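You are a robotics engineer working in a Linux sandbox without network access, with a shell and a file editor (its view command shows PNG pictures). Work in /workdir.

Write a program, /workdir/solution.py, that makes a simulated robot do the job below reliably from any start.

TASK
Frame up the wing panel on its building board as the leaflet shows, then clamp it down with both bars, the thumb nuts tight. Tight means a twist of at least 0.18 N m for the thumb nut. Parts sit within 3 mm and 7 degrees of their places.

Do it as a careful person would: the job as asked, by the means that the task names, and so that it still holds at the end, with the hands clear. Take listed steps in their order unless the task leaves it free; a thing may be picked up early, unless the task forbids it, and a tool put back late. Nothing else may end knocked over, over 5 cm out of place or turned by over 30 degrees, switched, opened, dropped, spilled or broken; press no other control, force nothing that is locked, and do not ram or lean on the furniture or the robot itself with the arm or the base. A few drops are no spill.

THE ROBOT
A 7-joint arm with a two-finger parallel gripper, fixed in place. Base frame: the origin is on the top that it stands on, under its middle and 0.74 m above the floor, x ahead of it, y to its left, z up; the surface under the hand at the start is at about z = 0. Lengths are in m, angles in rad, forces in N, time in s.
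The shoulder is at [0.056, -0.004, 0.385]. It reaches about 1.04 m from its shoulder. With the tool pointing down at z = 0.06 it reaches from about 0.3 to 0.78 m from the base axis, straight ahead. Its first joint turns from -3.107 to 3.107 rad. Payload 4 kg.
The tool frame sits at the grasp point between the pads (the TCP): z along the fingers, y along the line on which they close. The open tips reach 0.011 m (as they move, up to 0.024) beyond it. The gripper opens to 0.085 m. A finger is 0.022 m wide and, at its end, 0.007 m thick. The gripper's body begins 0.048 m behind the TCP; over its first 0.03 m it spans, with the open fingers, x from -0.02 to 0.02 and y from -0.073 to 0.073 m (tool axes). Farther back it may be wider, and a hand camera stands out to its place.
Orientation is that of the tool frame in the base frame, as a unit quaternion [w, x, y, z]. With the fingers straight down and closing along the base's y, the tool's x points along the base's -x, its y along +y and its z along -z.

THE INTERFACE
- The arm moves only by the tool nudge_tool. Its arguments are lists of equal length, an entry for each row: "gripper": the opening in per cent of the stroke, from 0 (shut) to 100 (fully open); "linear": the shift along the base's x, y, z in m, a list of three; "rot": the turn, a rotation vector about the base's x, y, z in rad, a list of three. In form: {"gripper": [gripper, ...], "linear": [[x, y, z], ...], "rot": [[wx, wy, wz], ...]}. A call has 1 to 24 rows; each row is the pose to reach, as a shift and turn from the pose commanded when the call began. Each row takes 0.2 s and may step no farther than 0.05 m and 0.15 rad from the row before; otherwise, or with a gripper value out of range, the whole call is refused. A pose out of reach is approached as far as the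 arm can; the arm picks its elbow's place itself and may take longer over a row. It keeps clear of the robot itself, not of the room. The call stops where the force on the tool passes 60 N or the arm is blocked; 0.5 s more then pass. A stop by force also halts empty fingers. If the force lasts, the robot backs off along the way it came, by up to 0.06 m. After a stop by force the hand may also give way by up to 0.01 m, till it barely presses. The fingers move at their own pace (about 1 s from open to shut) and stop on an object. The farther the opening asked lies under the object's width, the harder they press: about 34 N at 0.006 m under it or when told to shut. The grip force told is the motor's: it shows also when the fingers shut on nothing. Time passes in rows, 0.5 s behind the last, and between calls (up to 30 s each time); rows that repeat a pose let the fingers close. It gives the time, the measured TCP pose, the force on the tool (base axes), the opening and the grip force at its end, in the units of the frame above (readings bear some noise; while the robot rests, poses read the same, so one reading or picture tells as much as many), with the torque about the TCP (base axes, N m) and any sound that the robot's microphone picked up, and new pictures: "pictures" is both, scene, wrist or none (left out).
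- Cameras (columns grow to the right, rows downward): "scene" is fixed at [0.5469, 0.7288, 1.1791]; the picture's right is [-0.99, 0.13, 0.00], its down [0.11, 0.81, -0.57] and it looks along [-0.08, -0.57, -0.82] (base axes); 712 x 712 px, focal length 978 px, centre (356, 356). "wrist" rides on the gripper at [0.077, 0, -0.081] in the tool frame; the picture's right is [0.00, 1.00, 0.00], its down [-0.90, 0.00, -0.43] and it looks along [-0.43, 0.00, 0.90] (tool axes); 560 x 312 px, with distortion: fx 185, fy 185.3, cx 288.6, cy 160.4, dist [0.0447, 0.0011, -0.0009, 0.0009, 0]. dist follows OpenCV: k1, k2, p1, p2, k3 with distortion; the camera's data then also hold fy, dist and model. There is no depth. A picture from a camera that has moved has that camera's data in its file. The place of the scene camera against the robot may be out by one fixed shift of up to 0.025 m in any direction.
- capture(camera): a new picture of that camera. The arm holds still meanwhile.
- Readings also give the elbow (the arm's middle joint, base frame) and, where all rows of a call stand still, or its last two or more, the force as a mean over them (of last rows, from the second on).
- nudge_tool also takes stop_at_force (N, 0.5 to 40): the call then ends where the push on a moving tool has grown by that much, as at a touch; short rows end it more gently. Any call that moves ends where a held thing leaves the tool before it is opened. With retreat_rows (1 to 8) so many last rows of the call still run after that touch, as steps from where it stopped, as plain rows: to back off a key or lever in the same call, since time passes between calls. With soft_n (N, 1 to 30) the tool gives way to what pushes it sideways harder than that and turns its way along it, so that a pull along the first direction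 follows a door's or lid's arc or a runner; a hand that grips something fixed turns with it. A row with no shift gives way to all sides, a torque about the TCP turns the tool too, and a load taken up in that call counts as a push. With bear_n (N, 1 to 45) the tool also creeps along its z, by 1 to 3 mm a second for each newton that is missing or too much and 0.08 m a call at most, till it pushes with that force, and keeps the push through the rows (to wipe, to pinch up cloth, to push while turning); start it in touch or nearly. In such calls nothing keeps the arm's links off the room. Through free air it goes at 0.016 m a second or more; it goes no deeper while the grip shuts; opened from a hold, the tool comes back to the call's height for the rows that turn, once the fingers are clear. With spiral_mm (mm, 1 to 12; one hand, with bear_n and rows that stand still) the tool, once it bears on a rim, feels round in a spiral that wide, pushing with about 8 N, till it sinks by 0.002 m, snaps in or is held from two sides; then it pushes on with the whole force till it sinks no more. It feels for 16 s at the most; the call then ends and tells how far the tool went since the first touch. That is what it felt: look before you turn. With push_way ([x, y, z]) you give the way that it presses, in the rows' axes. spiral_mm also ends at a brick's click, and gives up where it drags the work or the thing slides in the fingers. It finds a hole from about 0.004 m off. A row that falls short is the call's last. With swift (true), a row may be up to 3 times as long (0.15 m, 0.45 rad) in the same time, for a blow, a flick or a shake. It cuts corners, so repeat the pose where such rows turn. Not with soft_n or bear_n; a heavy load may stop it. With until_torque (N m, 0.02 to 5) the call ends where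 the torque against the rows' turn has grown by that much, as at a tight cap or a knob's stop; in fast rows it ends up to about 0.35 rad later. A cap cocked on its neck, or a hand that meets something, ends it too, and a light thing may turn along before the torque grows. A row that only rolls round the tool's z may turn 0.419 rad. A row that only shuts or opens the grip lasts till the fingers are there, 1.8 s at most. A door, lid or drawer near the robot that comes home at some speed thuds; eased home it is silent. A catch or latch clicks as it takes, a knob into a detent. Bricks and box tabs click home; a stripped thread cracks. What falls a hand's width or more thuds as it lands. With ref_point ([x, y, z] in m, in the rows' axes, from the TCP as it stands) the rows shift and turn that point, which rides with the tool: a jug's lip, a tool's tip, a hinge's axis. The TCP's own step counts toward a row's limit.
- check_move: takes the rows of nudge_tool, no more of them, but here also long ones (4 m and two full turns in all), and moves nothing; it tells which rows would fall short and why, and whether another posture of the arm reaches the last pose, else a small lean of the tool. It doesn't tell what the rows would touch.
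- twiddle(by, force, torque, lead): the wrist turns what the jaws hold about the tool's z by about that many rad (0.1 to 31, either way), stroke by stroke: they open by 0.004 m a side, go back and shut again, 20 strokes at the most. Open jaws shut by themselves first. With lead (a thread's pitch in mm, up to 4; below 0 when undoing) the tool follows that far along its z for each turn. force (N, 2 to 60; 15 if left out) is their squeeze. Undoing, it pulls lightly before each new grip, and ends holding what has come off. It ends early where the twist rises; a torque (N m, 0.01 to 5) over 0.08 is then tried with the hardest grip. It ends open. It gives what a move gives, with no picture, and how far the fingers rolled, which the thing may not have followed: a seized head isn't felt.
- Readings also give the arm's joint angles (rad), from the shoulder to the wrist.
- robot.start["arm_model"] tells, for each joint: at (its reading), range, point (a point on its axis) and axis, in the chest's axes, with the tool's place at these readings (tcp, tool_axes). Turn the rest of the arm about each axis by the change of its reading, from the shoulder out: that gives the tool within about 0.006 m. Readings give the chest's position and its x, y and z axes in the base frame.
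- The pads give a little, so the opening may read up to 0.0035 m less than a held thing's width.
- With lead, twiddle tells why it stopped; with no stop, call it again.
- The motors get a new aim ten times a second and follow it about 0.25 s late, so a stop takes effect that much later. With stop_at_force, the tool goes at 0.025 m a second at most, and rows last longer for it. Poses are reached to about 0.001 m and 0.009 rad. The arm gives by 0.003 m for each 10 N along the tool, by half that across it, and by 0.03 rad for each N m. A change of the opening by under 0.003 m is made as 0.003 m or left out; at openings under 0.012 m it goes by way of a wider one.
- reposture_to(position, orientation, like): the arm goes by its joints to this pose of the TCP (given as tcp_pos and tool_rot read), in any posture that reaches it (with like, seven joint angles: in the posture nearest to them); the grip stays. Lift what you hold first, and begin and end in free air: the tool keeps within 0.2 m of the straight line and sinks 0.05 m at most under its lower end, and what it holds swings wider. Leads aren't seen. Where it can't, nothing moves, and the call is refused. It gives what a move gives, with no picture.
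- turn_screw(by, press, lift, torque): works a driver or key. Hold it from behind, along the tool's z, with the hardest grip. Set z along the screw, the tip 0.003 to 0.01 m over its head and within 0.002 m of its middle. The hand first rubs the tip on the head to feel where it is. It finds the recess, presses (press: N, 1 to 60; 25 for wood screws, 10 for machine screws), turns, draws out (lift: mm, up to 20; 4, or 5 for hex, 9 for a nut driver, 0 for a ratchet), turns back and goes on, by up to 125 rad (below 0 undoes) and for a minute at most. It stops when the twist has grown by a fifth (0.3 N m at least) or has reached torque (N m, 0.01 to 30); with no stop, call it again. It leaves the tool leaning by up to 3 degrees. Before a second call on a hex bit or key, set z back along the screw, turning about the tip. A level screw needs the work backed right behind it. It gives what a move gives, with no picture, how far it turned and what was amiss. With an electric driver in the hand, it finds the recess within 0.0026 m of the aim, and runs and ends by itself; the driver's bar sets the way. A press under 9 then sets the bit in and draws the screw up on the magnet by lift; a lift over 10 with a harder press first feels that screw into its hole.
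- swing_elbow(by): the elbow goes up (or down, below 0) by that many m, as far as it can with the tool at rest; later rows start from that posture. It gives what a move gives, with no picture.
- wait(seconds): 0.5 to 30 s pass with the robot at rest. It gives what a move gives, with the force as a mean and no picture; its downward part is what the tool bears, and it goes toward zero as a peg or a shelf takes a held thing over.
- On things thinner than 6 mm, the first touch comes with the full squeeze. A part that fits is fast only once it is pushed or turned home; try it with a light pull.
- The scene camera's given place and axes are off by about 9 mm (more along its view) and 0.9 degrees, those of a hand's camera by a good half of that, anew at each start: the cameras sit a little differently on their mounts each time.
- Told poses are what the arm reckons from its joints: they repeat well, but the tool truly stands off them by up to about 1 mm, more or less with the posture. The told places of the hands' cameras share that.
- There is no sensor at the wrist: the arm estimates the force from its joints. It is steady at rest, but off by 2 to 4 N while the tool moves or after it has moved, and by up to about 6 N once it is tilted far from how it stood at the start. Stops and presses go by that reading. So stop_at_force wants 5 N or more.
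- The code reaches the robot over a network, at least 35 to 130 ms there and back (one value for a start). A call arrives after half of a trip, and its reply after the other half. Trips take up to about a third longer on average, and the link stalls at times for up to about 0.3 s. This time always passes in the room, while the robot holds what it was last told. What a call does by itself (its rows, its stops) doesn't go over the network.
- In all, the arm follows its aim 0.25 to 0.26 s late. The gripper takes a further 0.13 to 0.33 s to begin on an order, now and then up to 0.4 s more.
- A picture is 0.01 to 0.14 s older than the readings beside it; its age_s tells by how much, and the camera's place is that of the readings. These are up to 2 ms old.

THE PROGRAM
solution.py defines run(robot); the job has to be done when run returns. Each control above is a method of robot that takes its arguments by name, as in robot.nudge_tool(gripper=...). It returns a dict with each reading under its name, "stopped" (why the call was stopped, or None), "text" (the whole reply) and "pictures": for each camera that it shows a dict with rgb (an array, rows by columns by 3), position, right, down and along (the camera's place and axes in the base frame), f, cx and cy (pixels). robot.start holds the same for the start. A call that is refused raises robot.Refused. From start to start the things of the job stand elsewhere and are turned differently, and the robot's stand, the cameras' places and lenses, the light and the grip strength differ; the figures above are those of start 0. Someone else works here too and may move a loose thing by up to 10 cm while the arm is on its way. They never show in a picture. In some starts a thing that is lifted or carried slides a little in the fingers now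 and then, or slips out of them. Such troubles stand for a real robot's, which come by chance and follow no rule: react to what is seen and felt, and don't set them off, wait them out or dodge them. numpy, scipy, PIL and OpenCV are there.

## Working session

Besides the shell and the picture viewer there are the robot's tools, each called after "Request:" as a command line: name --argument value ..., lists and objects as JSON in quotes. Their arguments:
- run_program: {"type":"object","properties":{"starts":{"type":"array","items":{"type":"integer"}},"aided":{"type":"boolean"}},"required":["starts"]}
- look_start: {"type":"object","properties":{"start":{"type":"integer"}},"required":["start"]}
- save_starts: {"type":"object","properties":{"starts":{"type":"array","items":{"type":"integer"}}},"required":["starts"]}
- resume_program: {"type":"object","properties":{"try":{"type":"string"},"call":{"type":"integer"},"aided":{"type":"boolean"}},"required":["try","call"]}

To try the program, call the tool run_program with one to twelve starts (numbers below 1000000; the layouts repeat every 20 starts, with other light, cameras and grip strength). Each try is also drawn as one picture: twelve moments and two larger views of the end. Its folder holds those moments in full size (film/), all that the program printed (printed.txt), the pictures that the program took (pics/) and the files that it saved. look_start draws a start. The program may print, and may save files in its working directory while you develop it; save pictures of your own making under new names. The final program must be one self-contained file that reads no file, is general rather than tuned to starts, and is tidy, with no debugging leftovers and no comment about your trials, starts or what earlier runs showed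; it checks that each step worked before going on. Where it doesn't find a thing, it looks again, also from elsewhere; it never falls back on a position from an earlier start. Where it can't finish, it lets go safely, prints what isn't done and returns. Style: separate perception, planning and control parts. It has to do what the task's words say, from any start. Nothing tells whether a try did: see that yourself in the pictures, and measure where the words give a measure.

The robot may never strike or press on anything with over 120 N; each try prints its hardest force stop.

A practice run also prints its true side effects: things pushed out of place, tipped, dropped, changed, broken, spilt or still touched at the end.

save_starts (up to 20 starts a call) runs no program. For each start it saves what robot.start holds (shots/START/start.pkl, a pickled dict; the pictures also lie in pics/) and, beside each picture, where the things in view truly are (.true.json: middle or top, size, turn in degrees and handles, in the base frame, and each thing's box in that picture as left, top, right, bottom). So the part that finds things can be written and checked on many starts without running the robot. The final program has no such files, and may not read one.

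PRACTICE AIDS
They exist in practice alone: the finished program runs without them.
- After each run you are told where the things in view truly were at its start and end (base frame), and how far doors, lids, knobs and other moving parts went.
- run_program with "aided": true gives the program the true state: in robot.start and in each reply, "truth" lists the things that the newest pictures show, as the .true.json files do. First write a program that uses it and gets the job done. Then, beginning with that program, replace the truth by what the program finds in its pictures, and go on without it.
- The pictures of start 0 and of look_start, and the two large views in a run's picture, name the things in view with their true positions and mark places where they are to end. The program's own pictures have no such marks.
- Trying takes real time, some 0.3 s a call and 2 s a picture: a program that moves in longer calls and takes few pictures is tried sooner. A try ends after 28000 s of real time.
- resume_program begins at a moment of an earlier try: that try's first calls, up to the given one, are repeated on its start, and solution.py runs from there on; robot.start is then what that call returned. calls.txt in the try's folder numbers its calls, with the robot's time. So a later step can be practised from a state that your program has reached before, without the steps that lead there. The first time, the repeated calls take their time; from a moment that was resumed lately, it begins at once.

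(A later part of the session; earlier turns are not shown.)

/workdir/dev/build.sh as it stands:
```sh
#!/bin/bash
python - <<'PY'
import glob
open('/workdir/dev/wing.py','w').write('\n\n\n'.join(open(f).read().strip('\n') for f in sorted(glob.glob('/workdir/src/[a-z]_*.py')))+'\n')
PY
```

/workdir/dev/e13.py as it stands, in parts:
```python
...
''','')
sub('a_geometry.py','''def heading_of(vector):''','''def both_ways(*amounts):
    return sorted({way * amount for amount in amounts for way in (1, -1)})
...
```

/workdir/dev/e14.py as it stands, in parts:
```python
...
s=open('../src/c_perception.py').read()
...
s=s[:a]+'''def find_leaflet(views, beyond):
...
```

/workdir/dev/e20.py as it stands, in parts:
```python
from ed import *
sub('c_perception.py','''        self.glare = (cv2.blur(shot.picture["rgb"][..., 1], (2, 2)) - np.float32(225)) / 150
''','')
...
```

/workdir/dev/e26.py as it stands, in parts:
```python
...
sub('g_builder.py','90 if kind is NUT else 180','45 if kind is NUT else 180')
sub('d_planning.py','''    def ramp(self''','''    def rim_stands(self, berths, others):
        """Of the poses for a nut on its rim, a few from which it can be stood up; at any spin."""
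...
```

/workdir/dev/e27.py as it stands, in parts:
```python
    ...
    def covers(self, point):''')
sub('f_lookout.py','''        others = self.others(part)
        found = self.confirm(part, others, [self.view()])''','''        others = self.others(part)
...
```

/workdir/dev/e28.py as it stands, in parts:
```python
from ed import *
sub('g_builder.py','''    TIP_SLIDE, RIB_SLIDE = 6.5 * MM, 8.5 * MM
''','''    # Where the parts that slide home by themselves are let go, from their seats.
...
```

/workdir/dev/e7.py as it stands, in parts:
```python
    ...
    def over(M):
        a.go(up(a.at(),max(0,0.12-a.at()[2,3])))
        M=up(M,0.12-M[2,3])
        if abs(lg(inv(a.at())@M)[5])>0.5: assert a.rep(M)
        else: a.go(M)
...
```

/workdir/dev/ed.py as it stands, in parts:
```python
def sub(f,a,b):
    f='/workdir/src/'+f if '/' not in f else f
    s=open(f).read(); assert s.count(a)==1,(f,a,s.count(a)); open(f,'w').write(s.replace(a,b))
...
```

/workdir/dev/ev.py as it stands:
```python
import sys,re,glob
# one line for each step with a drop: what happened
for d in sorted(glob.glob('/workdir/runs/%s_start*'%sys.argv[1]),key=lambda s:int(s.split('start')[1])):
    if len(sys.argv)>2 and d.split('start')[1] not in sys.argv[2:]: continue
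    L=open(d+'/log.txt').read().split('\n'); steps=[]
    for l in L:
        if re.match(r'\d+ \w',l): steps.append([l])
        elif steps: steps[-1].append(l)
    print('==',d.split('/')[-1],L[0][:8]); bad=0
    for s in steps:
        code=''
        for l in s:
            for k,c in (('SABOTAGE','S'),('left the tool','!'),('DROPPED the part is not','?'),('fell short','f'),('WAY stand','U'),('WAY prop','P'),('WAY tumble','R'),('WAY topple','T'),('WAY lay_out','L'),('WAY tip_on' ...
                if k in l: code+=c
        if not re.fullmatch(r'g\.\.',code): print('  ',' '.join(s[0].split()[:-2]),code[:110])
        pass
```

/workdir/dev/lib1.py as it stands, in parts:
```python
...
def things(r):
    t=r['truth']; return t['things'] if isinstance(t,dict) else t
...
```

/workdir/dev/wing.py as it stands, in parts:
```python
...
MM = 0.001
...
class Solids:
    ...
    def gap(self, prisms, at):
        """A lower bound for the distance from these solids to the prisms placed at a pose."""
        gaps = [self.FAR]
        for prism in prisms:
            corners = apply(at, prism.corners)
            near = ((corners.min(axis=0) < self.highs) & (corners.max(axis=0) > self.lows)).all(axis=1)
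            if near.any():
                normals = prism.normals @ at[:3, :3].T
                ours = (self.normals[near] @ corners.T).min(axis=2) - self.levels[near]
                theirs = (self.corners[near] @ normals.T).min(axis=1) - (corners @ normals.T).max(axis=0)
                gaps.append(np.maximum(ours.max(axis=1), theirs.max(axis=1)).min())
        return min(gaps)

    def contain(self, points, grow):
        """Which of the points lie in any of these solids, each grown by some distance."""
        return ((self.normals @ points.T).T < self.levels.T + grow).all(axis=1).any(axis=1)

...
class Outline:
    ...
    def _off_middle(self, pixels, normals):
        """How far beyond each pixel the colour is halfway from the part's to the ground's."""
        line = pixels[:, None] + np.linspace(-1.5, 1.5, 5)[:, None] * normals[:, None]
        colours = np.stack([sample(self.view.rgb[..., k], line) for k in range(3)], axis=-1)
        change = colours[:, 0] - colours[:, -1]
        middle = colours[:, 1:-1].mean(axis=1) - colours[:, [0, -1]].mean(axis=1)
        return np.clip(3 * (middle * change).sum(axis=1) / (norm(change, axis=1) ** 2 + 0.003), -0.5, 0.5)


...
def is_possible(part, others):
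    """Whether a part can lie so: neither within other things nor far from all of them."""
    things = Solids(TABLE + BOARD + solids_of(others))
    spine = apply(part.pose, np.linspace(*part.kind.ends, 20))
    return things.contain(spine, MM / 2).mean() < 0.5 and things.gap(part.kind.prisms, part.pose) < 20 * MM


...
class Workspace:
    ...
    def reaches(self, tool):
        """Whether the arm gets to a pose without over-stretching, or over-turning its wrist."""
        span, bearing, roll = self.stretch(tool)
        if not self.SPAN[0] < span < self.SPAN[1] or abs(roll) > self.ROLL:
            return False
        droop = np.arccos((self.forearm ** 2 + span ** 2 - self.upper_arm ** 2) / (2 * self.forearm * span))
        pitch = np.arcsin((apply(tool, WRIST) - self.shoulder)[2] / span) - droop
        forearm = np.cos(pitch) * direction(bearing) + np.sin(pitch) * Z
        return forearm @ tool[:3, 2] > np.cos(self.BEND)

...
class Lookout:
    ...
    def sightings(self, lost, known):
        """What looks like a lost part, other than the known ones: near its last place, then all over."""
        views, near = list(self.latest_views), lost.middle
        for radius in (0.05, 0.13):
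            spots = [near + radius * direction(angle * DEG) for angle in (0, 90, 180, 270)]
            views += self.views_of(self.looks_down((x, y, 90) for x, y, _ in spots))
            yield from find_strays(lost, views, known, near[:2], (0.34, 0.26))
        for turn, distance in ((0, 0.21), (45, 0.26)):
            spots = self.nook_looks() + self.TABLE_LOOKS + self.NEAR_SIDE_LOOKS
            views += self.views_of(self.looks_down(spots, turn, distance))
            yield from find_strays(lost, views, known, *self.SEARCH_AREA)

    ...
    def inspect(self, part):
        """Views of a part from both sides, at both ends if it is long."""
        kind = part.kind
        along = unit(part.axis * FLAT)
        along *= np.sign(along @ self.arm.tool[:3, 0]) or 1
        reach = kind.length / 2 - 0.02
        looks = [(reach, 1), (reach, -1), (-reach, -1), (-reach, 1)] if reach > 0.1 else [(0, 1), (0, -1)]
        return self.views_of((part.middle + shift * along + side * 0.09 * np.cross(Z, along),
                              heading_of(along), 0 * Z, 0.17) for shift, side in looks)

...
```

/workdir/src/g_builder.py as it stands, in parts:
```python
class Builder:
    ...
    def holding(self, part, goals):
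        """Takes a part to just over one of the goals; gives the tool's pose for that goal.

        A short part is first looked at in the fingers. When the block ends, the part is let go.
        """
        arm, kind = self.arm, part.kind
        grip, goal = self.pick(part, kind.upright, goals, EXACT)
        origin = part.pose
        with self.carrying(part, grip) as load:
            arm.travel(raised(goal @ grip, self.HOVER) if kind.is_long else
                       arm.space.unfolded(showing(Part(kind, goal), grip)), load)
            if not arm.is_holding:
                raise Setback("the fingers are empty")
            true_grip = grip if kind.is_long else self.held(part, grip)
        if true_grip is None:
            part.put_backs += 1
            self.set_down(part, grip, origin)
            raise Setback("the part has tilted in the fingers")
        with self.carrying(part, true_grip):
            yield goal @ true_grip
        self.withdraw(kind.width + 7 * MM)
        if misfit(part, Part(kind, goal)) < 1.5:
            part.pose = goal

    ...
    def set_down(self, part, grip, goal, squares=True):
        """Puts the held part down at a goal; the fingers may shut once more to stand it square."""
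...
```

```bash
cd /workdir/dev; cat > e29.py <<'EOF'
from ed import *
sub('a_geometry.py','''                theirs = (self.corners[near] @ normals.T).min(axis=1) - (corners @ normals.T).max(axis=0)
''','''                theirs = (self.corners[near] @ normals.T).min(axis=1)
                theirs -= (corners @ normals.T).max(axis=0)
''')
sub('c_perception.py','''        return np.clip(3 * (middle * change).sum(axis=1) / (norm(change, axis=1) ** 2 + 0.003), -0.5, 0.5)
''','''        share = (middle * change).sum(axis=1) / (norm(change, axis=1) ** 2 + 0.003)
        return np.clip(3 * share, -0.5, 0.5)
''')
sub('c_perception.py','''    return things.contain(spine, MM / 2).mean() < 0.5 and things.gap(part.kind.prisms, part.pose) < 20 * MM
''','''    return (things.contain(spine, MM / 2).mean() < 0.5
            and things.gap(part.kind.prisms, part.pose) < 20 * MM)
''')
sub('d_planning.py','''        droop = np.arccos((self.forearm ** 2 + span ** 2 - self.upper_arm ** 2) / (2 * self.forearm * span))
''','''        droop = np.arccos((span + (self.forearm ** 2 - self.upper_arm ** 2) / span) / 2 / self.forearm)
''')
sub('f_lookout.py','''"""What looks like a lost part, other than the known ones: near its last place, then all over."""''','''"""What looks like a lost part, other than the known ones: first near it, then all over."""''')
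sub('f_lookout.py','''        looks = [(reach, 1), (reach, -1), (-reach, -1), (-reach, 1)] if reach > 0.1 else [(0, 1), (0, -1)]
''','''        looks = ([(reach, 1), (reach, -1), (-reach, -1), (-reach, 1)] if kind.is_long else
                 [(0, 1), (0, -1)])
''')
sub('g_builder.py','self.set_down(part, grip, origin)','self.set_down(part, grip, origin, squares=False)')
EOF
python e29.py; bash build.sh; awk 'length>104{print FILENAME": "FNR": "length}' wing.py; python -c "
import wing
for k in set(s.kind for s in wing.SEATS): print(k.name,k.length,k.is_long,k.length/2-0.02>0.1)"; python t32.py 2>&1 | tail -8 | cut -c1-200; bash mk.sh d7.py; rm -rf src036; cp -r ../src src036
```

```text
rear spar 0.386 True True
leading edge 0.354 True True
main spar 0.386 True True
tip block 0.112 False False
thumb nut 0.025500417290483992 False False
wing rib 0.10200000000000001 False False
trailing edge 0.354 True True
top stringer 0.354 True True
bar 0.17200000000000001 False False
root rib 0.10200000000000001 False False
022_12 0 0 0 0 0 0 0 0 3 3 0 0 3 0 0 0 0 0 0 0 1.5s | 4 [-155. -135.] 4 [-155. -170.] 0.3s
022_13 7 0 0 0 0 0 0 0 0 5 5 8 7 10 0 3 0 5 0 0 1.7s | 0  4 [440. 110.] 0.6s
019_14 0 0 0 0 0 0 0 0 0 0 3 0 2 0 0 0 5 7 0 0 1.6s | 4 [-120. -170.] 4 [-120. -170.] 0.3s
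022_15 0 0 0 0 0 0 0 3 0 0 0 2 5 0 0 3 0 0 0 0 1.6s | 4 [-155. -170.] 4 [440. 180.] 0.5s
022_16 2 0 0 0 0 0 0 3 0 3 8 10 10 5 0 5 0 8 0 0 1.8s | 0  4 [440. 180.] 0.5s
019_17 0 0 0 0 0 0 0 0 0 5 10c15 21c30 0 0 0 17 0 0 33 25 1.9s | 4 [  55. -135.] 4 [  55. -170.] 0.3s
019_18 0 0 0 0 0 0 0 3 0 0 0 3 5 0 0 3 0 0 25 0 1.6s | 3 [-120. -135.] 4 [440. 180.] 0.6s
022_19 0 0 3c15 0 0 0 0 3 0 0 0 2 5 0 0 3 0 0 5 0 1.6s | 4 [-155. -135.] 4 [440. 180.] 0.4s
```

Request:
run_program --starts '[110,111,112,114,115,116,118,119,120,122,124,137]'

```text
start 110: the program ran to its end; ended at 1166 s after 552 calls; force stops 0; side effects: none; picture: runs/036_start110/film.png
truly, at the start (base frame, m): leading edge strip middle [0.567, -0.015, 0.017], turned -135.0 degrees; main spar middle [0.572, -0.043, 0.02], turned -135.0 degrees; rear spar middle [0.588, -0.059, 0.018], turned -135.0 degrees; top stringer middle [0.614, -0.063, 0.016], turned -135.0 degrees; trailing edge strip middle [0.636, -0.084, 0.016], turned -135.0 degrees; root rib middle [0.698, 0.285, 0.018], turned -135.0 degrees; root rib middle [0.66, 0.247, 0.018], turned -135.0 degrees; wing rib middle [0.717, 0.304, 0.018], turned -135.0 degrees; wing rib middle [0.679, 0.266, 0.018], turned -135.0 degrees; wing rib middle [0.641, 0.228, 0.018], turned -135.0 degrees; wing rib middle [0.296, -0.117, 0.018], turned -135.0 degrees; wing rib middle [0.277, -0.137, 0.018], turned -135.0 degrees; wing rib middle [0.258, -0.156, 0.018], turned -135.0 degrees; wing rib middle [0.239, -0.175, 0.018], turned -135.0 degrees; wing rib middle [0.219, -0.194, 0.018], turned -135.0 degrees; wing tip block middle [0.382, -0.229, 0.017], turned -135.0 degrees
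truly, at the end (base frame, m): leading edge strip middle [0.423, 0.129, 0.023], turned -135.0 degrees; main spar middle [0.435, 0.094, 0.026], turned -135.0 degrees; rear spar middle [0.471, 0.059, 0.024], turned -135.0 degrees; top stringer middle [0.461, 0.09, 0.033], turned -135.0 degrees; trailing edge strip middle [0.505, 0.047, 0.022], turned -135.0 degrees; root rib middle [0.553, 0.182, 0.028], turned -135.0 degrees; root rib middle [0.58, 0.209, 0.028], turned -135.0 degrees; wing rib middle [0.338, -0.033, 0.028], turned -135.0 degrees; wing rib middle [0.499, 0.128, 0.028], turned -135.0 degrees; wing rib middle [0.526, 0.155, 0.028], turned -135.0 degrees; wing rib middle [0.472, 0.101, 0.028], turned -135.0 degrees; wing rib middle [0.446, 0.074, 0.028], turned -135.0 degrees; wing rib middle [0.419, 0.047, 0.028], turned -135.0 degrees; wing rib middle [0.392, 0.02, 0.028], turned -135.0 degrees; wing rib middle [0.365, -0.006, 0.028], turned -135.0 degrees; wing tip block middle [0.323, -0.053, 0.027], turned -134.0 degrees
seated 20 t 1165.8

start 111: the program ran to its end; ended at 1295 s after 671 calls; force stops 0; side effects: none; picture: runs/036_start111/film.png
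truly, at the start (base frame, m): leading edge strip middle [0.34, -0.362, 0.017], turned 180.0 degrees; main spar middle [0.324, -0.385, 0.02], turned 180.0 degrees; rear spar middle [0.324, -0.407, 0.018], turned 180.0 degrees; top stringer middle [0.34, -0.429, 0.016], turned 180.0 degrees; trailing edge strip middle [0.34, -0.459, 0.016], turned 180.0 degrees; root rib middle [0.645, -0.243, 0.018], turned 180.0 degrees; root rib middle [0.591, -0.242, 0.018], turned 180.0 degrees; wing rib middle [0.672, -0.243, 0.018], turned 180.0 degrees; wing rib middle [0.618, -0.243, 0.018], turned 180.0 degrees; wing rib middle [0.564, -0.242, 0.018], turned 180.0 degrees; wing rib middle [0.076, -0.242, 0.018], turned 180.0 degrees; wing rib middle [0.049, -0.242, 0.018], turned 180.0 degrees; wing rib middle [0.022, -0.242, 0.018], turned 180.0 degrees; wing rib middle [-0.005, -0.242, 0.018], turned 180.0 degrees; wing rib middle [-0.032, -0.242, 0.018], turned 180.0 degrees; wing tip block middle [0.06, -0.381, 0.017], turned -180.0 degrees
truly, at the end (base frame, m): leading edge strip middle [0.34, -0.158, 0.023], turned 0.0 degrees; main spar middle [0.324, -0.191, 0.026], turned 180.0 degrees; rear spar middle [0.324, -0.241, 0.024], turned 180.0 degrees; top stringer middle [0.34, -0.212, 0.033], turned 180.0 degrees; trailing edge strip middle [0.34, -0.275, 0.022], turned -180.0 degrees; root rib middle [0.469, -0.213, 0.028], turned 180.0 degrees; root rib middle [0.507, -0.213, 0.028], turned 180.0 degrees; wing rib middle [0.165, -0.212, 0.028], turned 180.0 degrees; wing rib middle [0.393, -0.212, 0.028], turned 180.0 degrees; wing rib middle [0.431, -0.212, 0.028], turned 180.0 degrees; wing rib middle [0.355, -0.212, 0.028], turned -180.0 degrees; wing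 rib middle [0.317, -0.212, 0.028], turned -180.0 degrees; wing rib middle [0.279, -0.212, 0.028], turned -180.0 degrees; wing rib middle [0.241, -0.212, 0.028], turned 180.0 degrees; wing rib middle [0.203, -0.212, 0.028], turned 180.0 degrees; wing tip block middle [0.14, -0.215, 0.027], turned -180.0 degrees
seated 20 t 1295.3

start 112: the program ran to its end; ended at 547 s after 404 calls; force stops 0; side effects: none; picture: runs/036_start112/film.png
truly, at the start (base frame, m): leading edge strip middle [0.526, -0.057, 0.017], turned -135.0 degrees; main spar middle [0.537, -0.078, 0.02], turned -135.0 degrees; rear spar middle [0.552, -0.094, 0.018], turned -135.0 degrees; top stringer middle [0.579, -0.098, 0.016], turned -135.0 degrees; trailing edge strip middle [0.6, -0.12, 0.016], turned -135.0 degrees; root rib middle [0.663, 0.249, 0.018], turned -135.0 degrees; root rib middle [0.625, 0.211, 0.018], turned -135.0 degrees; wing rib middle [0.682, 0.269, 0.018], turned -135.0 degrees; wing rib middle [0.644, 0.23, 0.018], turned -135.0 degrees; wing rib middle [0.605, 0.192, 0.018], turned -135.0 degrees; wing rib middle [0.26, -0.153, 0.018], turned -135.0 degrees; wing rib middle [0.241, -0.172, 0.018], turned -135.0 degrees; wing rib middle [0.222, -0.191, 0.018], turned -135.0 degrees; wing rib middle [0.203, -0.21, 0.018], turned -135.0 degrees; wing rib middle [0.184, -0.229, 0.018], turned -135.0 degrees; wing tip block middle [0.346, -0.265, 0.017], turned -135.0 degrees
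truly, at the end (base frame, m): leading edge strip middle [0.526, -0.057, 0.017], turned -135.0 degrees; main spar middle [0.399, 0.059, 0.026], turned -135.0 degrees; rear spar middle [0.435, 0.023, 0.024], turned -135.0 degrees; top stringer middle [0.579, -0.098, 0.016], turned -135.0 degrees; trailing edge strip middle [0.47, 0.011, 0.022], turned -135.0 degrees; root rib middle [0.517, 0.146, 0.028], turned -135.0 degrees; root rib middle [0.544, 0.173, 0.028], turned -135.0 degrees; wing rib middle [0.329, -0.042, 0.028], turned -135.0 degrees; wing rib middle [0.463, 0.092, 0.028], turned -135.0 degrees; wing rib middle [0.49, 0.119, 0.028], turned -135.0 degrees; wing rib middle [0.436, 0.065, 0.028], turned -135.0 degrees; wing rib middle [0.409, 0.039, 0.028], turned -135.0 degrees; wing rib middle [0.273, -0.132, 0.002], turned 23.0 degrees; wing rib middle [0.383, 0.012, 0.028], turned -135.0 degrees; wing rib middle [0.355, -0.015, 0.028], turned -135.0 degrees; wing tip block middle [0.346, -0.265, 0.017], turned -135.0 degrees
GAVE UP 12 Trouble('the wing rib is stuck where the fingers cannot get at it')

start 114: the program ran to its end; ended at 1175 s after 547 calls; force stops 0; side effects: none; picture: runs/036_start114/film.png
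truly, at the start (base frame, m): leading edge strip middle [0.567, -0.015, 0.017], turned -135.0 degrees; main spar middle [0.572, -0.043, 0.02], turned -135.0 degrees; rear spar middle [0.588, -0.059, 0.018], turned -135.0 degrees; top stringer middle [0.614, -0.063, 0.016], turned -135.0 degrees; trailing edge strip middle [0.636, -0.084, 0.016], turned -135.0 degrees; root rib middle [0.698, 0.285, 0.018], turned -135.0 degrees; root rib middle [0.66, 0.247, 0.018], turned -135.0 degrees; wing rib middle [0.717, 0.304, 0.018], turned -135.0 degrees; wing rib middle [0.679, 0.266, 0.018], turned -135.0 degrees; wing rib middle [0.641, 0.228, 0.018], turned -135.0 degrees; wing rib middle [0.296, -0.117, 0.018], turned -135.0 degrees; wing rib middle [0.277, -0.137, 0.018], turned -135.0 degrees; wing rib middle [0.258, -0.156, 0.018], turned -135.0 degrees; wing rib middle [0.239, -0.175, 0.018], turned -135.0 degrees; wing rib middle [0.219, -0.194, 0.018], turned -135.0 degrees; wing tip block middle [0.382, -0.229, 0.017], turned -135.0 degrees
truly, at the end (base frame, m): leading edge strip middle [0.423, 0.129, 0.023], turned -135.0 degrees; main spar middle [0.435, 0.094, 0.026], turned -135.0 degrees; rear spar middle [0.47, 0.059, 0.024], turned -135.0 degrees; top stringer middle [0.461, 0.09, 0.033], turned -135.0 degrees; trailing edge strip middle [0.505, 0.047, 0.022], turned -135.0 degrees; root rib middle [0.553, 0.182, 0.028], turned -135.0 degrees; root rib middle [0.58, 0.209, 0.028], turned -135.0 degrees; wing rib middle [0.337, -0.033, 0.028], turned -135.0 degrees; wing rib middle [0.499, 0.128, 0.028], turned -135.0 degrees; wing rib middle [0.526, 0.155, 0.028], turned -135.0 degrees; wing rib middle [0.472, 0.101, 0.028], turned -135.0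 degrees; wing rib middle [0.445, 0.074, 0.028], turned -135.0 degrees; wing rib middle [0.418, 0.047, 0.028], turned -135.0 degrees; wing rib middle [0.392, 0.021, 0.028], turned -135.0 degrees; wing rib middle [0.365, -0.006, 0.028], turned -135.0 degrees; wing tip block middle [0.322, -0.052, 0.027], turned -135.0 degrees
seated 20 t 1175.3

start 115: the program ran to its end; ended at 1179 s after 546 calls; force stops 0; side effects: none; picture: runs/036_start115/film.png
truly, at the start (base frame, m): leading edge strip middle [0.496, -0.086, 0.017], turned -135.0 degrees; main spar middle [0.501, -0.114, 0.02], turned -135.0 degrees; rear spar middle [0.517, -0.129, 0.018], turned -135.0 degrees; top stringer middle [0.544, -0.134, 0.016], turned -135.0 degrees; trailing edge strip middle [0.565, -0.155, 0.016], turned -135.0 degrees; root rib middle [0.627, 0.214, 0.018], turned -135.0 degrees; root rib middle [0.589, 0.176, 0.018], turned -135.0 degrees; wing rib middle [0.646, 0.233, 0.018], turned -135.0 degrees; wing rib middle [0.608, 0.195, 0.018], turned -135.0 degrees; wing rib middle [0.57, 0.157, 0.018], turned -135.0 degrees; wing rib middle [0.225, -0.188, 0.018], turned -135.0 degrees; wing rib middle [0.206, -0.207, 0.018], turned -135.0 degrees; wing rib middle [0.187, -0.226, 0.018], turned -135.0 degrees; wing rib middle [0.168, -0.246, 0.018], turned -135.0 degrees; wing rib middle [0.149, -0.265, 0.018], turned -135.0 degrees; wing tip block middle [0.311, -0.3, 0.017], turned -135.0 degrees
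truly, at the end (base frame, m): leading edge strip middle [0.352, 0.058, 0.023], turned -135.0 degrees; main spar middle [0.364, 0.023, 0.026], turned -135.0 degrees; rear spar middle [0.4, -0.012, 0.024], turned -135.0 degrees; top stringer middle [0.39, 0.02, 0.033], turned -135.0 degrees; trailing edge strip middle [0.434, -0.024, 0.022], turned -135.0 degrees; root rib middle [0.481, 0.112, 0.028], turned -135.0 degrees; root rib middle [0.508, 0.138, 0.028], turned -135.0 degrees; wing rib middle [0.267, -0.104, 0.028], turned -135.0 degrees; wing rib middle [0.428, 0.058, 0.028], turned -135.0 degrees; wing rib middle [0.455, 0.085, 0.028], turned -135.0 degrees; wing rib middle [0.401, 0.031, 0.028], turned -135.0 degrees; wing rib middle [0.374, 0.004, 0.028], turned -135.0 degrees; wing rib middle [0.347, -0.023, 0.028], turned -135.0 degrees; wing rib middle [0.32, -0.05, 0.028], turned -135.0 degrees; wing rib middle [0.294, -0.077, 0.028], turned -135.0 degrees; wing tip block middle [0.252, -0.124, 0.027], turned -135.0 degrees
seated 20 t 1178.7

start 116: the program ran to its end; ended at 1221 s after 619 calls; force stops 0; side effects: none; picture: runs/036_start116/film.png
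truly, at the start (base frame, m): leading edge strip middle [0.412, 0.19, 0.017], turned -90.0 degrees; main spar middle [0.435, 0.174, 0.02], turned -90.0 degrees; rear spar middle [0.457, 0.174, 0.018], turned -90.0 degrees; top stringer middle [0.479, 0.19, 0.016], turned -90.0 degrees; trailing edge strip middle [0.509, 0.19, 0.016], turned -90.0 degrees; root rib middle [0.292, 0.495, 0.018], turned -90.0 degrees; root rib middle [0.292, 0.441, 0.018], turned -90.0 degrees; wing rib middle [0.292, 0.522, 0.018], turned -90.0 degrees; wing rib middle [0.292, 0.468, 0.018], turned -90.0 degrees; wing rib middle [0.292, 0.414, 0.018], turned -90.0 degrees; wing rib middle [0.292, -0.074, 0.018], turned -90.0 degrees; wing rib middle [0.292, -0.101, 0.018], turned -90.0 degrees; wing rib middle [0.292, -0.128, 0.018], turned -90.0 degrees; wing rib middle [0.292, -0.155, 0.018], turned -90.0 degrees; wing rib middle [0.292, -0.182, 0.018], turned -90.0 degrees; wing tip block middle [0.432, -0.093, 0.017], turned -90.0 degrees
truly, at the end (base frame, m): leading edge strip middle [0.208, 0.19, 0.023], turned -90.0 degrees; main spar middle [0.241, 0.174, 0.026], turned -90.0 degrees; rear spar middle [0.291, 0.174, 0.024], turned -90.0 degrees; top stringer middle [0.263, 0.19, 0.033], turned -90.0 degrees; trailing edge strip middle [0.325, 0.19, 0.022], turned -90.0 degrees; root rib middle [0.263, 0.319, 0.028], turned -90.0 degrees; root rib middle [0.263, 0.357, 0.028], turned -90.0 degrees; wing rib middle [0.263, 0.015, 0.028], turned -90.0 degrees; wing rib middle [0.263, 0.243, 0.028], turned -90.0 degrees; wing rib middle [0.263, 0.281, 0.028], turned -90.0 degrees; wing rib middle [0.263, 0.205, 0.028], turned -90.0 degrees; wing rib middle [0.263,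 0.167, 0.028], turned -90.0 degrees; wing rib middle [0.263, 0.129, 0.028], turned -90.0 degrees; wing rib middle [0.263, 0.091, 0.028], turned -90.0 degrees; wing rib middle [0.263, 0.053, 0.028], turned -90.0 degrees; wing tip block middle [0.265, -0.009, 0.027], turned -90.0 degrees
seated 20 t 1220.8

start 118: the program ran to its end; ended at 1252 s after 610 calls; force stops 0; side effects: none; picture: runs/036_start118/film.png
truly, at the start (base frame, m): leading edge strip middle [0.496, -0.086, 0.017], turned -135.0 degrees; main spar middle [0.501, -0.114, 0.02], turned -135.0 degrees; rear spar middle [0.517, -0.129, 0.018], turned -135.0 degrees; top stringer middle [0.544, -0.134, 0.016], turned -135.0 degrees; trailing edge strip middle [0.565, -0.155, 0.016], turned -135.0 degrees; root rib middle [0.627, 0.214, 0.018], turned -135.0 degrees; root rib middle [0.589, 0.176, 0.018], turned -135.0 degrees; wing rib middle [0.646, 0.233, 0.018], turned -135.0 degrees; wing rib middle [0.608, 0.195, 0.018], turned -135.0 degrees; wing rib middle [0.57, 0.157, 0.018], turned -135.0 degrees; wing rib middle [0.225, -0.188, 0.018], turned -135.0 degrees; wing rib middle [0.206, -0.207, 0.018], turned -135.0 degrees; wing rib middle [0.187, -0.226, 0.018], turned -135.0 degrees; wing rib middle [0.168, -0.246, 0.018], turned -135.0 degrees; wing rib middle [0.149, -0.265, 0.018], turned -135.0 degrees; wing tip block middle [0.311, -0.3, 0.017], turned -135.0 degrees
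truly, at the end (base frame, m): leading edge strip middle [0.352, 0.059, 0.023], turned -135.0 degrees; main spar middle [0.364, 0.024, 0.026], turned -135.0 degrees; rear spar middle [0.4, -0.012, 0.024], turned -135.0 degrees; top stringer middle [0.39, 0.02, 0.033], turned -135.0 degrees; trailing edge strip middle [0.434, -0.024, 0.022], turned -135.0 degrees; root rib middle [0.482, 0.111, 0.028], turned -135.0 degrees; root rib middle [0.509, 0.138, 0.028], turned -135.0 degrees; wing rib middle [0.267, -0.104, 0.028], turned -135.0 degrees; wing rib middle [0.428, 0.057, 0.028], turned -135.0 degrees; wing rib middle [0.455, 0.084, 0.028], turned -135.0 degrees; wing rib middle [0.401, 0.03, 0.028], turned -135.0 degrees; wing rib middle [0.374, 0.004, 0.028], turned -135.0 degrees; wing rib middle [0.347, -0.023, 0.028], turned -135.0 degrees; wing rib middle [0.32, -0.05, 0.028], turned -135.0 degrees; wing rib middle [0.294, -0.077, 0.028], turned -135.0 degrees; wing tip block middle [0.252, -0.123, 0.027], turned -135.0 degrees
seated 20 t 1251.5

start 119: the program ran to its end; ended at 1673 s after 1147 calls; force stops 0; side effects: none; picture: runs/036_start119/film.png
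truly, at the start (base frame, m): leading edge strip middle [0.496, -0.086, 0.017], turned -135.0 degrees; main spar middle [0.501, -0.114, 0.02], turned -135.0 degrees; rear spar middle [0.517, -0.129, 0.018], turned -135.0 degrees; top stringer middle [0.544, -0.134, 0.016], turned -135.0 degrees; trailing edge strip middle [0.565, -0.155, 0.016], turned -135.0 degrees; root rib middle [0.627, 0.214, 0.018], turned -135.0 degrees; root rib middle [0.589, 0.176, 0.018], turned -135.0 degrees; wing rib middle [0.646, 0.233, 0.018], turned -135.0 degrees; wing rib middle [0.608, 0.195, 0.018], turned -135.0 degrees; wing rib middle [0.57, 0.157, 0.018], turned -135.0 degrees; wing rib middle [0.225, -0.188, 0.018], turned -135.0 degrees; wing rib middle [0.206, -0.207, 0.018], turned -135.0 degrees; wing rib middle [0.187, -0.226, 0.018], turned -135.0 degrees; wing rib middle [0.168, -0.246, 0.018], turned -135.0 degrees; wing rib middle [0.149, -0.265, 0.018], turned -135.0 degrees; wing tip block middle [0.311, -0.3, 0.017], turned -135.0 degrees
truly, at the end (base frame, m): leading edge strip middle [0.352, 0.058, 0.023], turned -135.0 degrees; main spar middle [0.364, 0.024, 0.026], turned -135.0 degrees; rear spar middle [0.4, -0.012, 0.024], turned -135.0 degrees; top stringer middle [0.39, 0.02, 0.033], turned -135.0 degrees; trailing edge strip middle [0.435, -0.024, 0.022], turned -135.0 degrees; root rib middle [0.482, 0.111, 0.028], turned -135.0 degrees; root rib middle [0.509, 0.138, 0.028], turned -135.0 degrees; wing rib middle [0.267, -0.104, 0.028], turned -135.0 degrees; wing rib middle [0.428, 0.057, 0.028], turned -135.0 degrees; wing rib middle [0.455, 0.084, 0.028], turned -135.0 degrees; wing rib middle [0.401, 0.031, 0.028], turned -135.0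 degrees; wing rib middle [0.374, 0.004, 0.028], turned -135.0 degrees; wing rib middle [0.347, -0.023, 0.028], turned -135.0 degrees; wing rib middle [0.321, -0.05, 0.028], turned -135.0 degrees; wing rib middle [0.294, -0.077, 0.028], turned -135.0 degrees; wing tip block middle [0.252, -0.123, 0.027], turned -135.0 degrees
FAILED at 15 RuntimeError('wall clock')

start 120: the program ran to its end; ended at 1113 s after 523 calls; force stops 0; side effects: none; picture: runs/036_start120/film.png
truly, at the start (base frame, m): leading edge strip middle [0.496, -0.086, 0.017], turned -135.0 degrees; main spar middle [0.501, -0.114, 0.02], turned -135.0 degrees; rear spar middle [0.517, -0.129, 0.018], turned -135.0 degrees; top stringer middle [0.544, -0.134, 0.016], turned -135.0 degrees; trailing edge strip middle [0.565, -0.155, 0.016], turned -135.0 degrees; root rib middle [0.627, 0.214, 0.018], turned -135.0 degrees; root rib middle [0.589, 0.176, 0.018], turned -135.0 degrees; wing rib middle [0.646, 0.233, 0.018], turned -135.0 degrees; wing rib middle [0.608, 0.195, 0.018], turned -135.0 degrees; wing rib middle [0.57, 0.157, 0.018], turned -135.0 degrees; wing rib middle [0.225, -0.188, 0.018], turned -135.0 degrees; wing rib middle [0.206, -0.207, 0.018], turned -135.0 degrees; wing rib middle [0.187, -0.226, 0.018], turned -135.0 degrees; wing rib middle [0.168, -0.246, 0.018], turned -135.0 degrees; wing rib middle [0.149, -0.265, 0.018], turned -135.0 degrees; wing tip block middle [0.311, -0.3, 0.017], turned -135.0 degrees
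truly, at the end (base frame, m): leading edge strip middle [0.352, 0.058, 0.023], turned -135.0 degrees; main spar middle [0.365, 0.023, 0.026], turned -135.0 degrees; rear spar middle [0.4, -0.012, 0.024], turned -135.0 degrees; top stringer middle [0.391, 0.02, 0.033], turned -135.0 degrees; trailing edge strip middle [0.434, -0.024, 0.022], turned -135.0 degrees; root rib middle [0.482, 0.111, 0.028], turned -135.0 degrees; root rib middle [0.509, 0.138, 0.028], turned -135.0 degrees; wing rib middle [0.267, -0.104, 0.028], turned -135.0 degrees; wing rib middle [0.429, 0.057, 0.028], turned -135.0 degrees; wing rib middle [0.455, 0.084, 0.028], turned -135.0 degrees; wing rib middle [0.402, 0.031, 0.028], turned -135.0 degrees; wing rib middle [0.375, 0.004, 0.028], turned -135.0 degrees; wing rib middle [0.348, -0.023, 0.028], turned -135.0 degrees; wing rib middle [0.321, -0.05, 0.028], turned -135.0 degrees; wing rib middle [0.294, -0.077, 0.028], turned -135.0 degrees; wing tip block middle [0.252, -0.123, 0.027], turned -135.0 degrees
seated 20 t 1113.2

start 122: the program ran to its end; ended at 1125 s after 548 calls; force stops 0; side effects: none; picture: runs/036_start122/film.png
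truly, at the start (base frame, m): leading edge strip middle [0.567, -0.015, 0.017], turned -135.0 degrees; main spar middle [0.572, -0.043, 0.02], turned -135.0 degrees; rear spar middle [0.583, -0.063, 0.018], turned -135.0 degrees; top stringer middle [0.614, -0.063, 0.016], turned -135.0 degrees; trailing edge strip middle [0.636, -0.084, 0.016], turned -135.0 degrees; root rib middle [0.698, 0.285, 0.018], turned -135.0 degrees; root rib middle [0.66, 0.247, 0.018], turned -135.0 degrees; wing rib middle [0.717, 0.304, 0.018], turned -135.0 degrees; wing rib middle [0.679, 0.266, 0.018], turned -135.0 degrees; wing rib middle [0.641, 0.228, 0.018], turned -135.0 degrees; wing rib middle [0.296, -0.117, 0.018], turned -135.0 degrees; wing rib middle [0.277, -0.137, 0.018], turned -135.0 degrees; wing rib middle [0.258, -0.156, 0.018], turned -135.0 degrees; wing rib middle [0.239, -0.175, 0.018], turned -135.0 degrees; wing rib middle [0.219, -0.194, 0.018], turned -135.0 degrees; wing tip block middle [0.388, -0.224, 0.017], turned -139.0 degrees
truly, at the end (base frame, m): leading edge strip middle [0.423, 0.129, 0.023], turned -135.0 degrees; main spar middle [0.435, 0.094, 0.026], turned -135.0 degrees; rear spar middle [0.47, 0.058, 0.024], turned -135.0 degrees; top stringer middle [0.461, 0.09, 0.033], turned -135.0 degrees; trailing edge strip middle [0.505, 0.046, 0.022], turned -135.0 degrees; root rib middle [0.552, 0.181, 0.028], turned -135.0 degrees; root rib middle [0.579, 0.208, 0.028], turned -135.0 degrees; wing rib middle [0.337, -0.034, 0.028], turned -135.0 degrees; wing rib middle [0.499, 0.128, 0.028], turned -135.0 degrees; wing rib middle [0.526, 0.155, 0.028], turned -135.0 degrees; wing rib middle [0.472, 0.101, 0.028], turned -135.0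 degrees; wing rib middle [0.445, 0.074, 0.028], turned -135.0 degrees; wing rib middle [0.418, 0.047, 0.028], turned -135.0 degrees; wing rib middle [0.391, 0.02, 0.028], turned -135.0 degrees; wing rib middle [0.364, -0.007, 0.028], turned -135.0 degrees; wing tip block middle [0.323, -0.053, 0.027], turned -135.0 degrees
seated 20 t 1124.9

start 124: the program ran to its end; ended at 1128 s after 529 calls; force stops 0; side effects: none; picture: runs/036_start124/film.png
truly, at the start (base frame, m): leading edge strip middle [0.492, -0.091, 0.017], turned -135.0 degrees; main spar middle [0.501, -0.114, 0.02], turned -135.0 degrees; rear spar middle [0.517, -0.129, 0.018], turned -135.0 degrees; top stringer middle [0.544, -0.134, 0.016], turned -135.0 degrees; trailing edge strip middle [0.565, -0.155, 0.016], turned -135.0 degrees; root rib middle [0.627, 0.214, 0.018], turned -135.0 degrees; root rib middle [0.589, 0.176, 0.018], turned -135.0 degrees; wing rib middle [0.646, 0.233, 0.018], turned -135.0 degrees; wing rib middle [0.608, 0.195, 0.018], turned -135.0 degrees; wing rib middle [0.57, 0.157, 0.018], turned -135.0 degrees; wing rib middle [0.225, -0.188, 0.018], turned -135.0 degrees; wing rib middle [0.206, -0.207, 0.018], turned -135.0 degrees; wing rib middle [0.187, -0.226, 0.018], turned -135.0 degrees; wing rib middle [0.168, -0.246, 0.018], turned -135.0 degrees; wing rib middle [0.149, -0.265, 0.018], turned -135.0 degrees; wing tip block middle [0.312, -0.3, 0.017], turned -133.0 degrees
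truly, at the end (base frame, m): leading edge strip middle [0.353, 0.058, 0.023], turned -135.0 degrees; main spar middle [0.364, 0.023, 0.026], turned -135.0 degrees; rear spar middle [0.4, -0.012, 0.024], turned -135.0 degrees; top stringer middle [0.39, 0.019, 0.033], turned -135.0 degrees; trailing edge strip middle [0.434, -0.024, 0.022], turned -135.0 degrees; root rib middle [0.482, 0.111, 0.028], turned -135.0 degrees; root rib middle [0.509, 0.138, 0.028], turned -135.0 degrees; wing rib middle [0.267, -0.104, 0.028], turned -135.0 degrees; wing rib middle [0.428, 0.057, 0.028], turned -135.0 degrees; wing rib middle [0.455, 0.084, 0.028], turned -135.0 degrees; wing rib middle [0.402, 0.03, 0.028], turned -135.0 degrees; wing rib middle [0.375, 0.003, 0.028], turned -135.0 degrees; wing rib middle [0.348, -0.024, 0.028], turned -135.0 degrees; wing rib middle [0.321, -0.051, 0.028], turned -135.0 degrees; wing rib middle [0.294, -0.077, 0.028], turned -135.0 degrees; wing tip block middle [0.252, -0.124, 0.027], turned -135.0 degrees
seated 20 t 1128.2

start 137: the program ran to its end; ended at 1324 s after 658 calls; force stops 0; side effects: none; picture: runs/036_start137/film.png
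truly, at the start (base frame, m): leading edge strip middle [0.581, 0.002, 0.017], turned -45.0 degrees; main spar middle [0.609, 0.007, 0.02], turned -45.0 degrees; rear spar middle [0.624, 0.022, 0.018], turned -45.0 degrees; top stringer middle [0.629, 0.049, 0.016], turned -45.0 degrees; trailing edge strip middle [0.65, 0.07, 0.016], turned -45.0 degrees; root rib middle [0.281, 0.133, 0.018], turned -45.0 degrees; root rib middle [0.319, 0.094, 0.018], turned -45.0 degrees; wing rib middle [0.262, 0.152, 0.018], turned -45.0 degrees; wing rib middle [0.3, 0.113, 0.018], turned -45.0 degrees; wing rib middle [0.338, 0.075, 0.018], turned -45.0 degrees; wing rib middle [0.683, -0.27, 0.018], turned -45.0 degrees; wing rib middle [0.702, -0.289, 0.018], turned -45.0 degrees; wing rib middle [0.722, -0.308, 0.018], turned -45.0 degrees; wing rib middle [0.741, -0.327, 0.018], turned -45.0 degrees; wing rib middle [0.76, -0.346, 0.018], turned -45.0 degrees; wing tip block middle [0.795, -0.184, 0.017], turned -45.0 degrees
truly, at the end (base frame, m): leading edge strip middle [0.437, -0.142, 0.023], turned -45.0 degrees; main spar middle [0.471, -0.13, 0.026], turned -45.0 degrees; rear spar middle [0.507, -0.095, 0.024], turned -45.0 degrees; top stringer middle [0.475, -0.104, 0.033], turned -45.0 degrees; trailing edge strip middle [0.52, -0.061, 0.022], turned -45.0 degrees; root rib middle [0.384, -0.013, 0.028], turned -46.0 degrees; root rib middle [0.357, 0.014, 0.028], turned -46.0 degrees; wing rib middle [0.599, -0.228, 0.028], turned -46.0 degrees; wing rib middle [0.438, -0.067, 0.028], turned -46.0 degrees; wing rib middle [0.411, -0.04, 0.028], turned -46.0 degrees; wing rib middle [0.465, -0.094, 0.028], turned -46.0 degrees; wing rib middle [0.492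, -0.121, 0.028], turned -46.0 degrees; wing rib middle [0.519, -0.147, 0.028], turned -46.0 degrees; wing rib middle [0.545, -0.174, 0.028], turned -46.0 degrees; wing rib middle [0.572, -0.201, 0.028], turned -46.0 degrees; wing tip block middle [0.618, -0.243, 0.027], turned -46.0 degrees
seated 19 t 1323.6
```

```bash
cd /workdir/dev; python ev.py 036; grep -h "review" ../runs/036_*/log.txt | awk '{print $(NF-7)}' | sort -n | head -5
```

```text
== 036_start110 found 20
   16 bar call 378 g.wg..
    
== 036_start111 found 20
   13 leading edge call 319 g..sg..g.Rg..
   15 tip block call 452 g.N.g.N.g..
   18 thumb nut call 558 g....
    
== 036_start112 found 20
   0 main spar call 65 g.!sg..
   9 wing rib call 288 g.!sg..
   10 wing rib call 331 g.!sg..
   12 wing rib call 392 D.D#
== 036_start114 found 20
    
== 036_start115 found 20
    
== 036_start116 found 20
   8 wing rib call 240 g...
   15 tip block call 398 g.!!g.!sg..
    
== 036_start118 found 20
   4 root rib call 154 g.!sg..
   15 tip block call 393 g.!sg..
   19 thumb nut call 539 g....
    
== 036_start119 found 20
   13 leading edge call 329 sD.sD.sD.sD.sD.sD.sD.D.sg..
   15 tip block call 892 g..g..Ug.!!g..g..g..g..g..g..g..Ug.wg..
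== 036_start120 found 20
    
== 036_start122 found 20
    
== 036_start124 found 20
    
== 036_start137 found 20
   13 leading edge call 328 g..sg..sg..s
   19 thumb nut call 582 g....
    awk: cmd. line:1: (FILENAME=- FNR=1) fatal: attempt to access field -5
```

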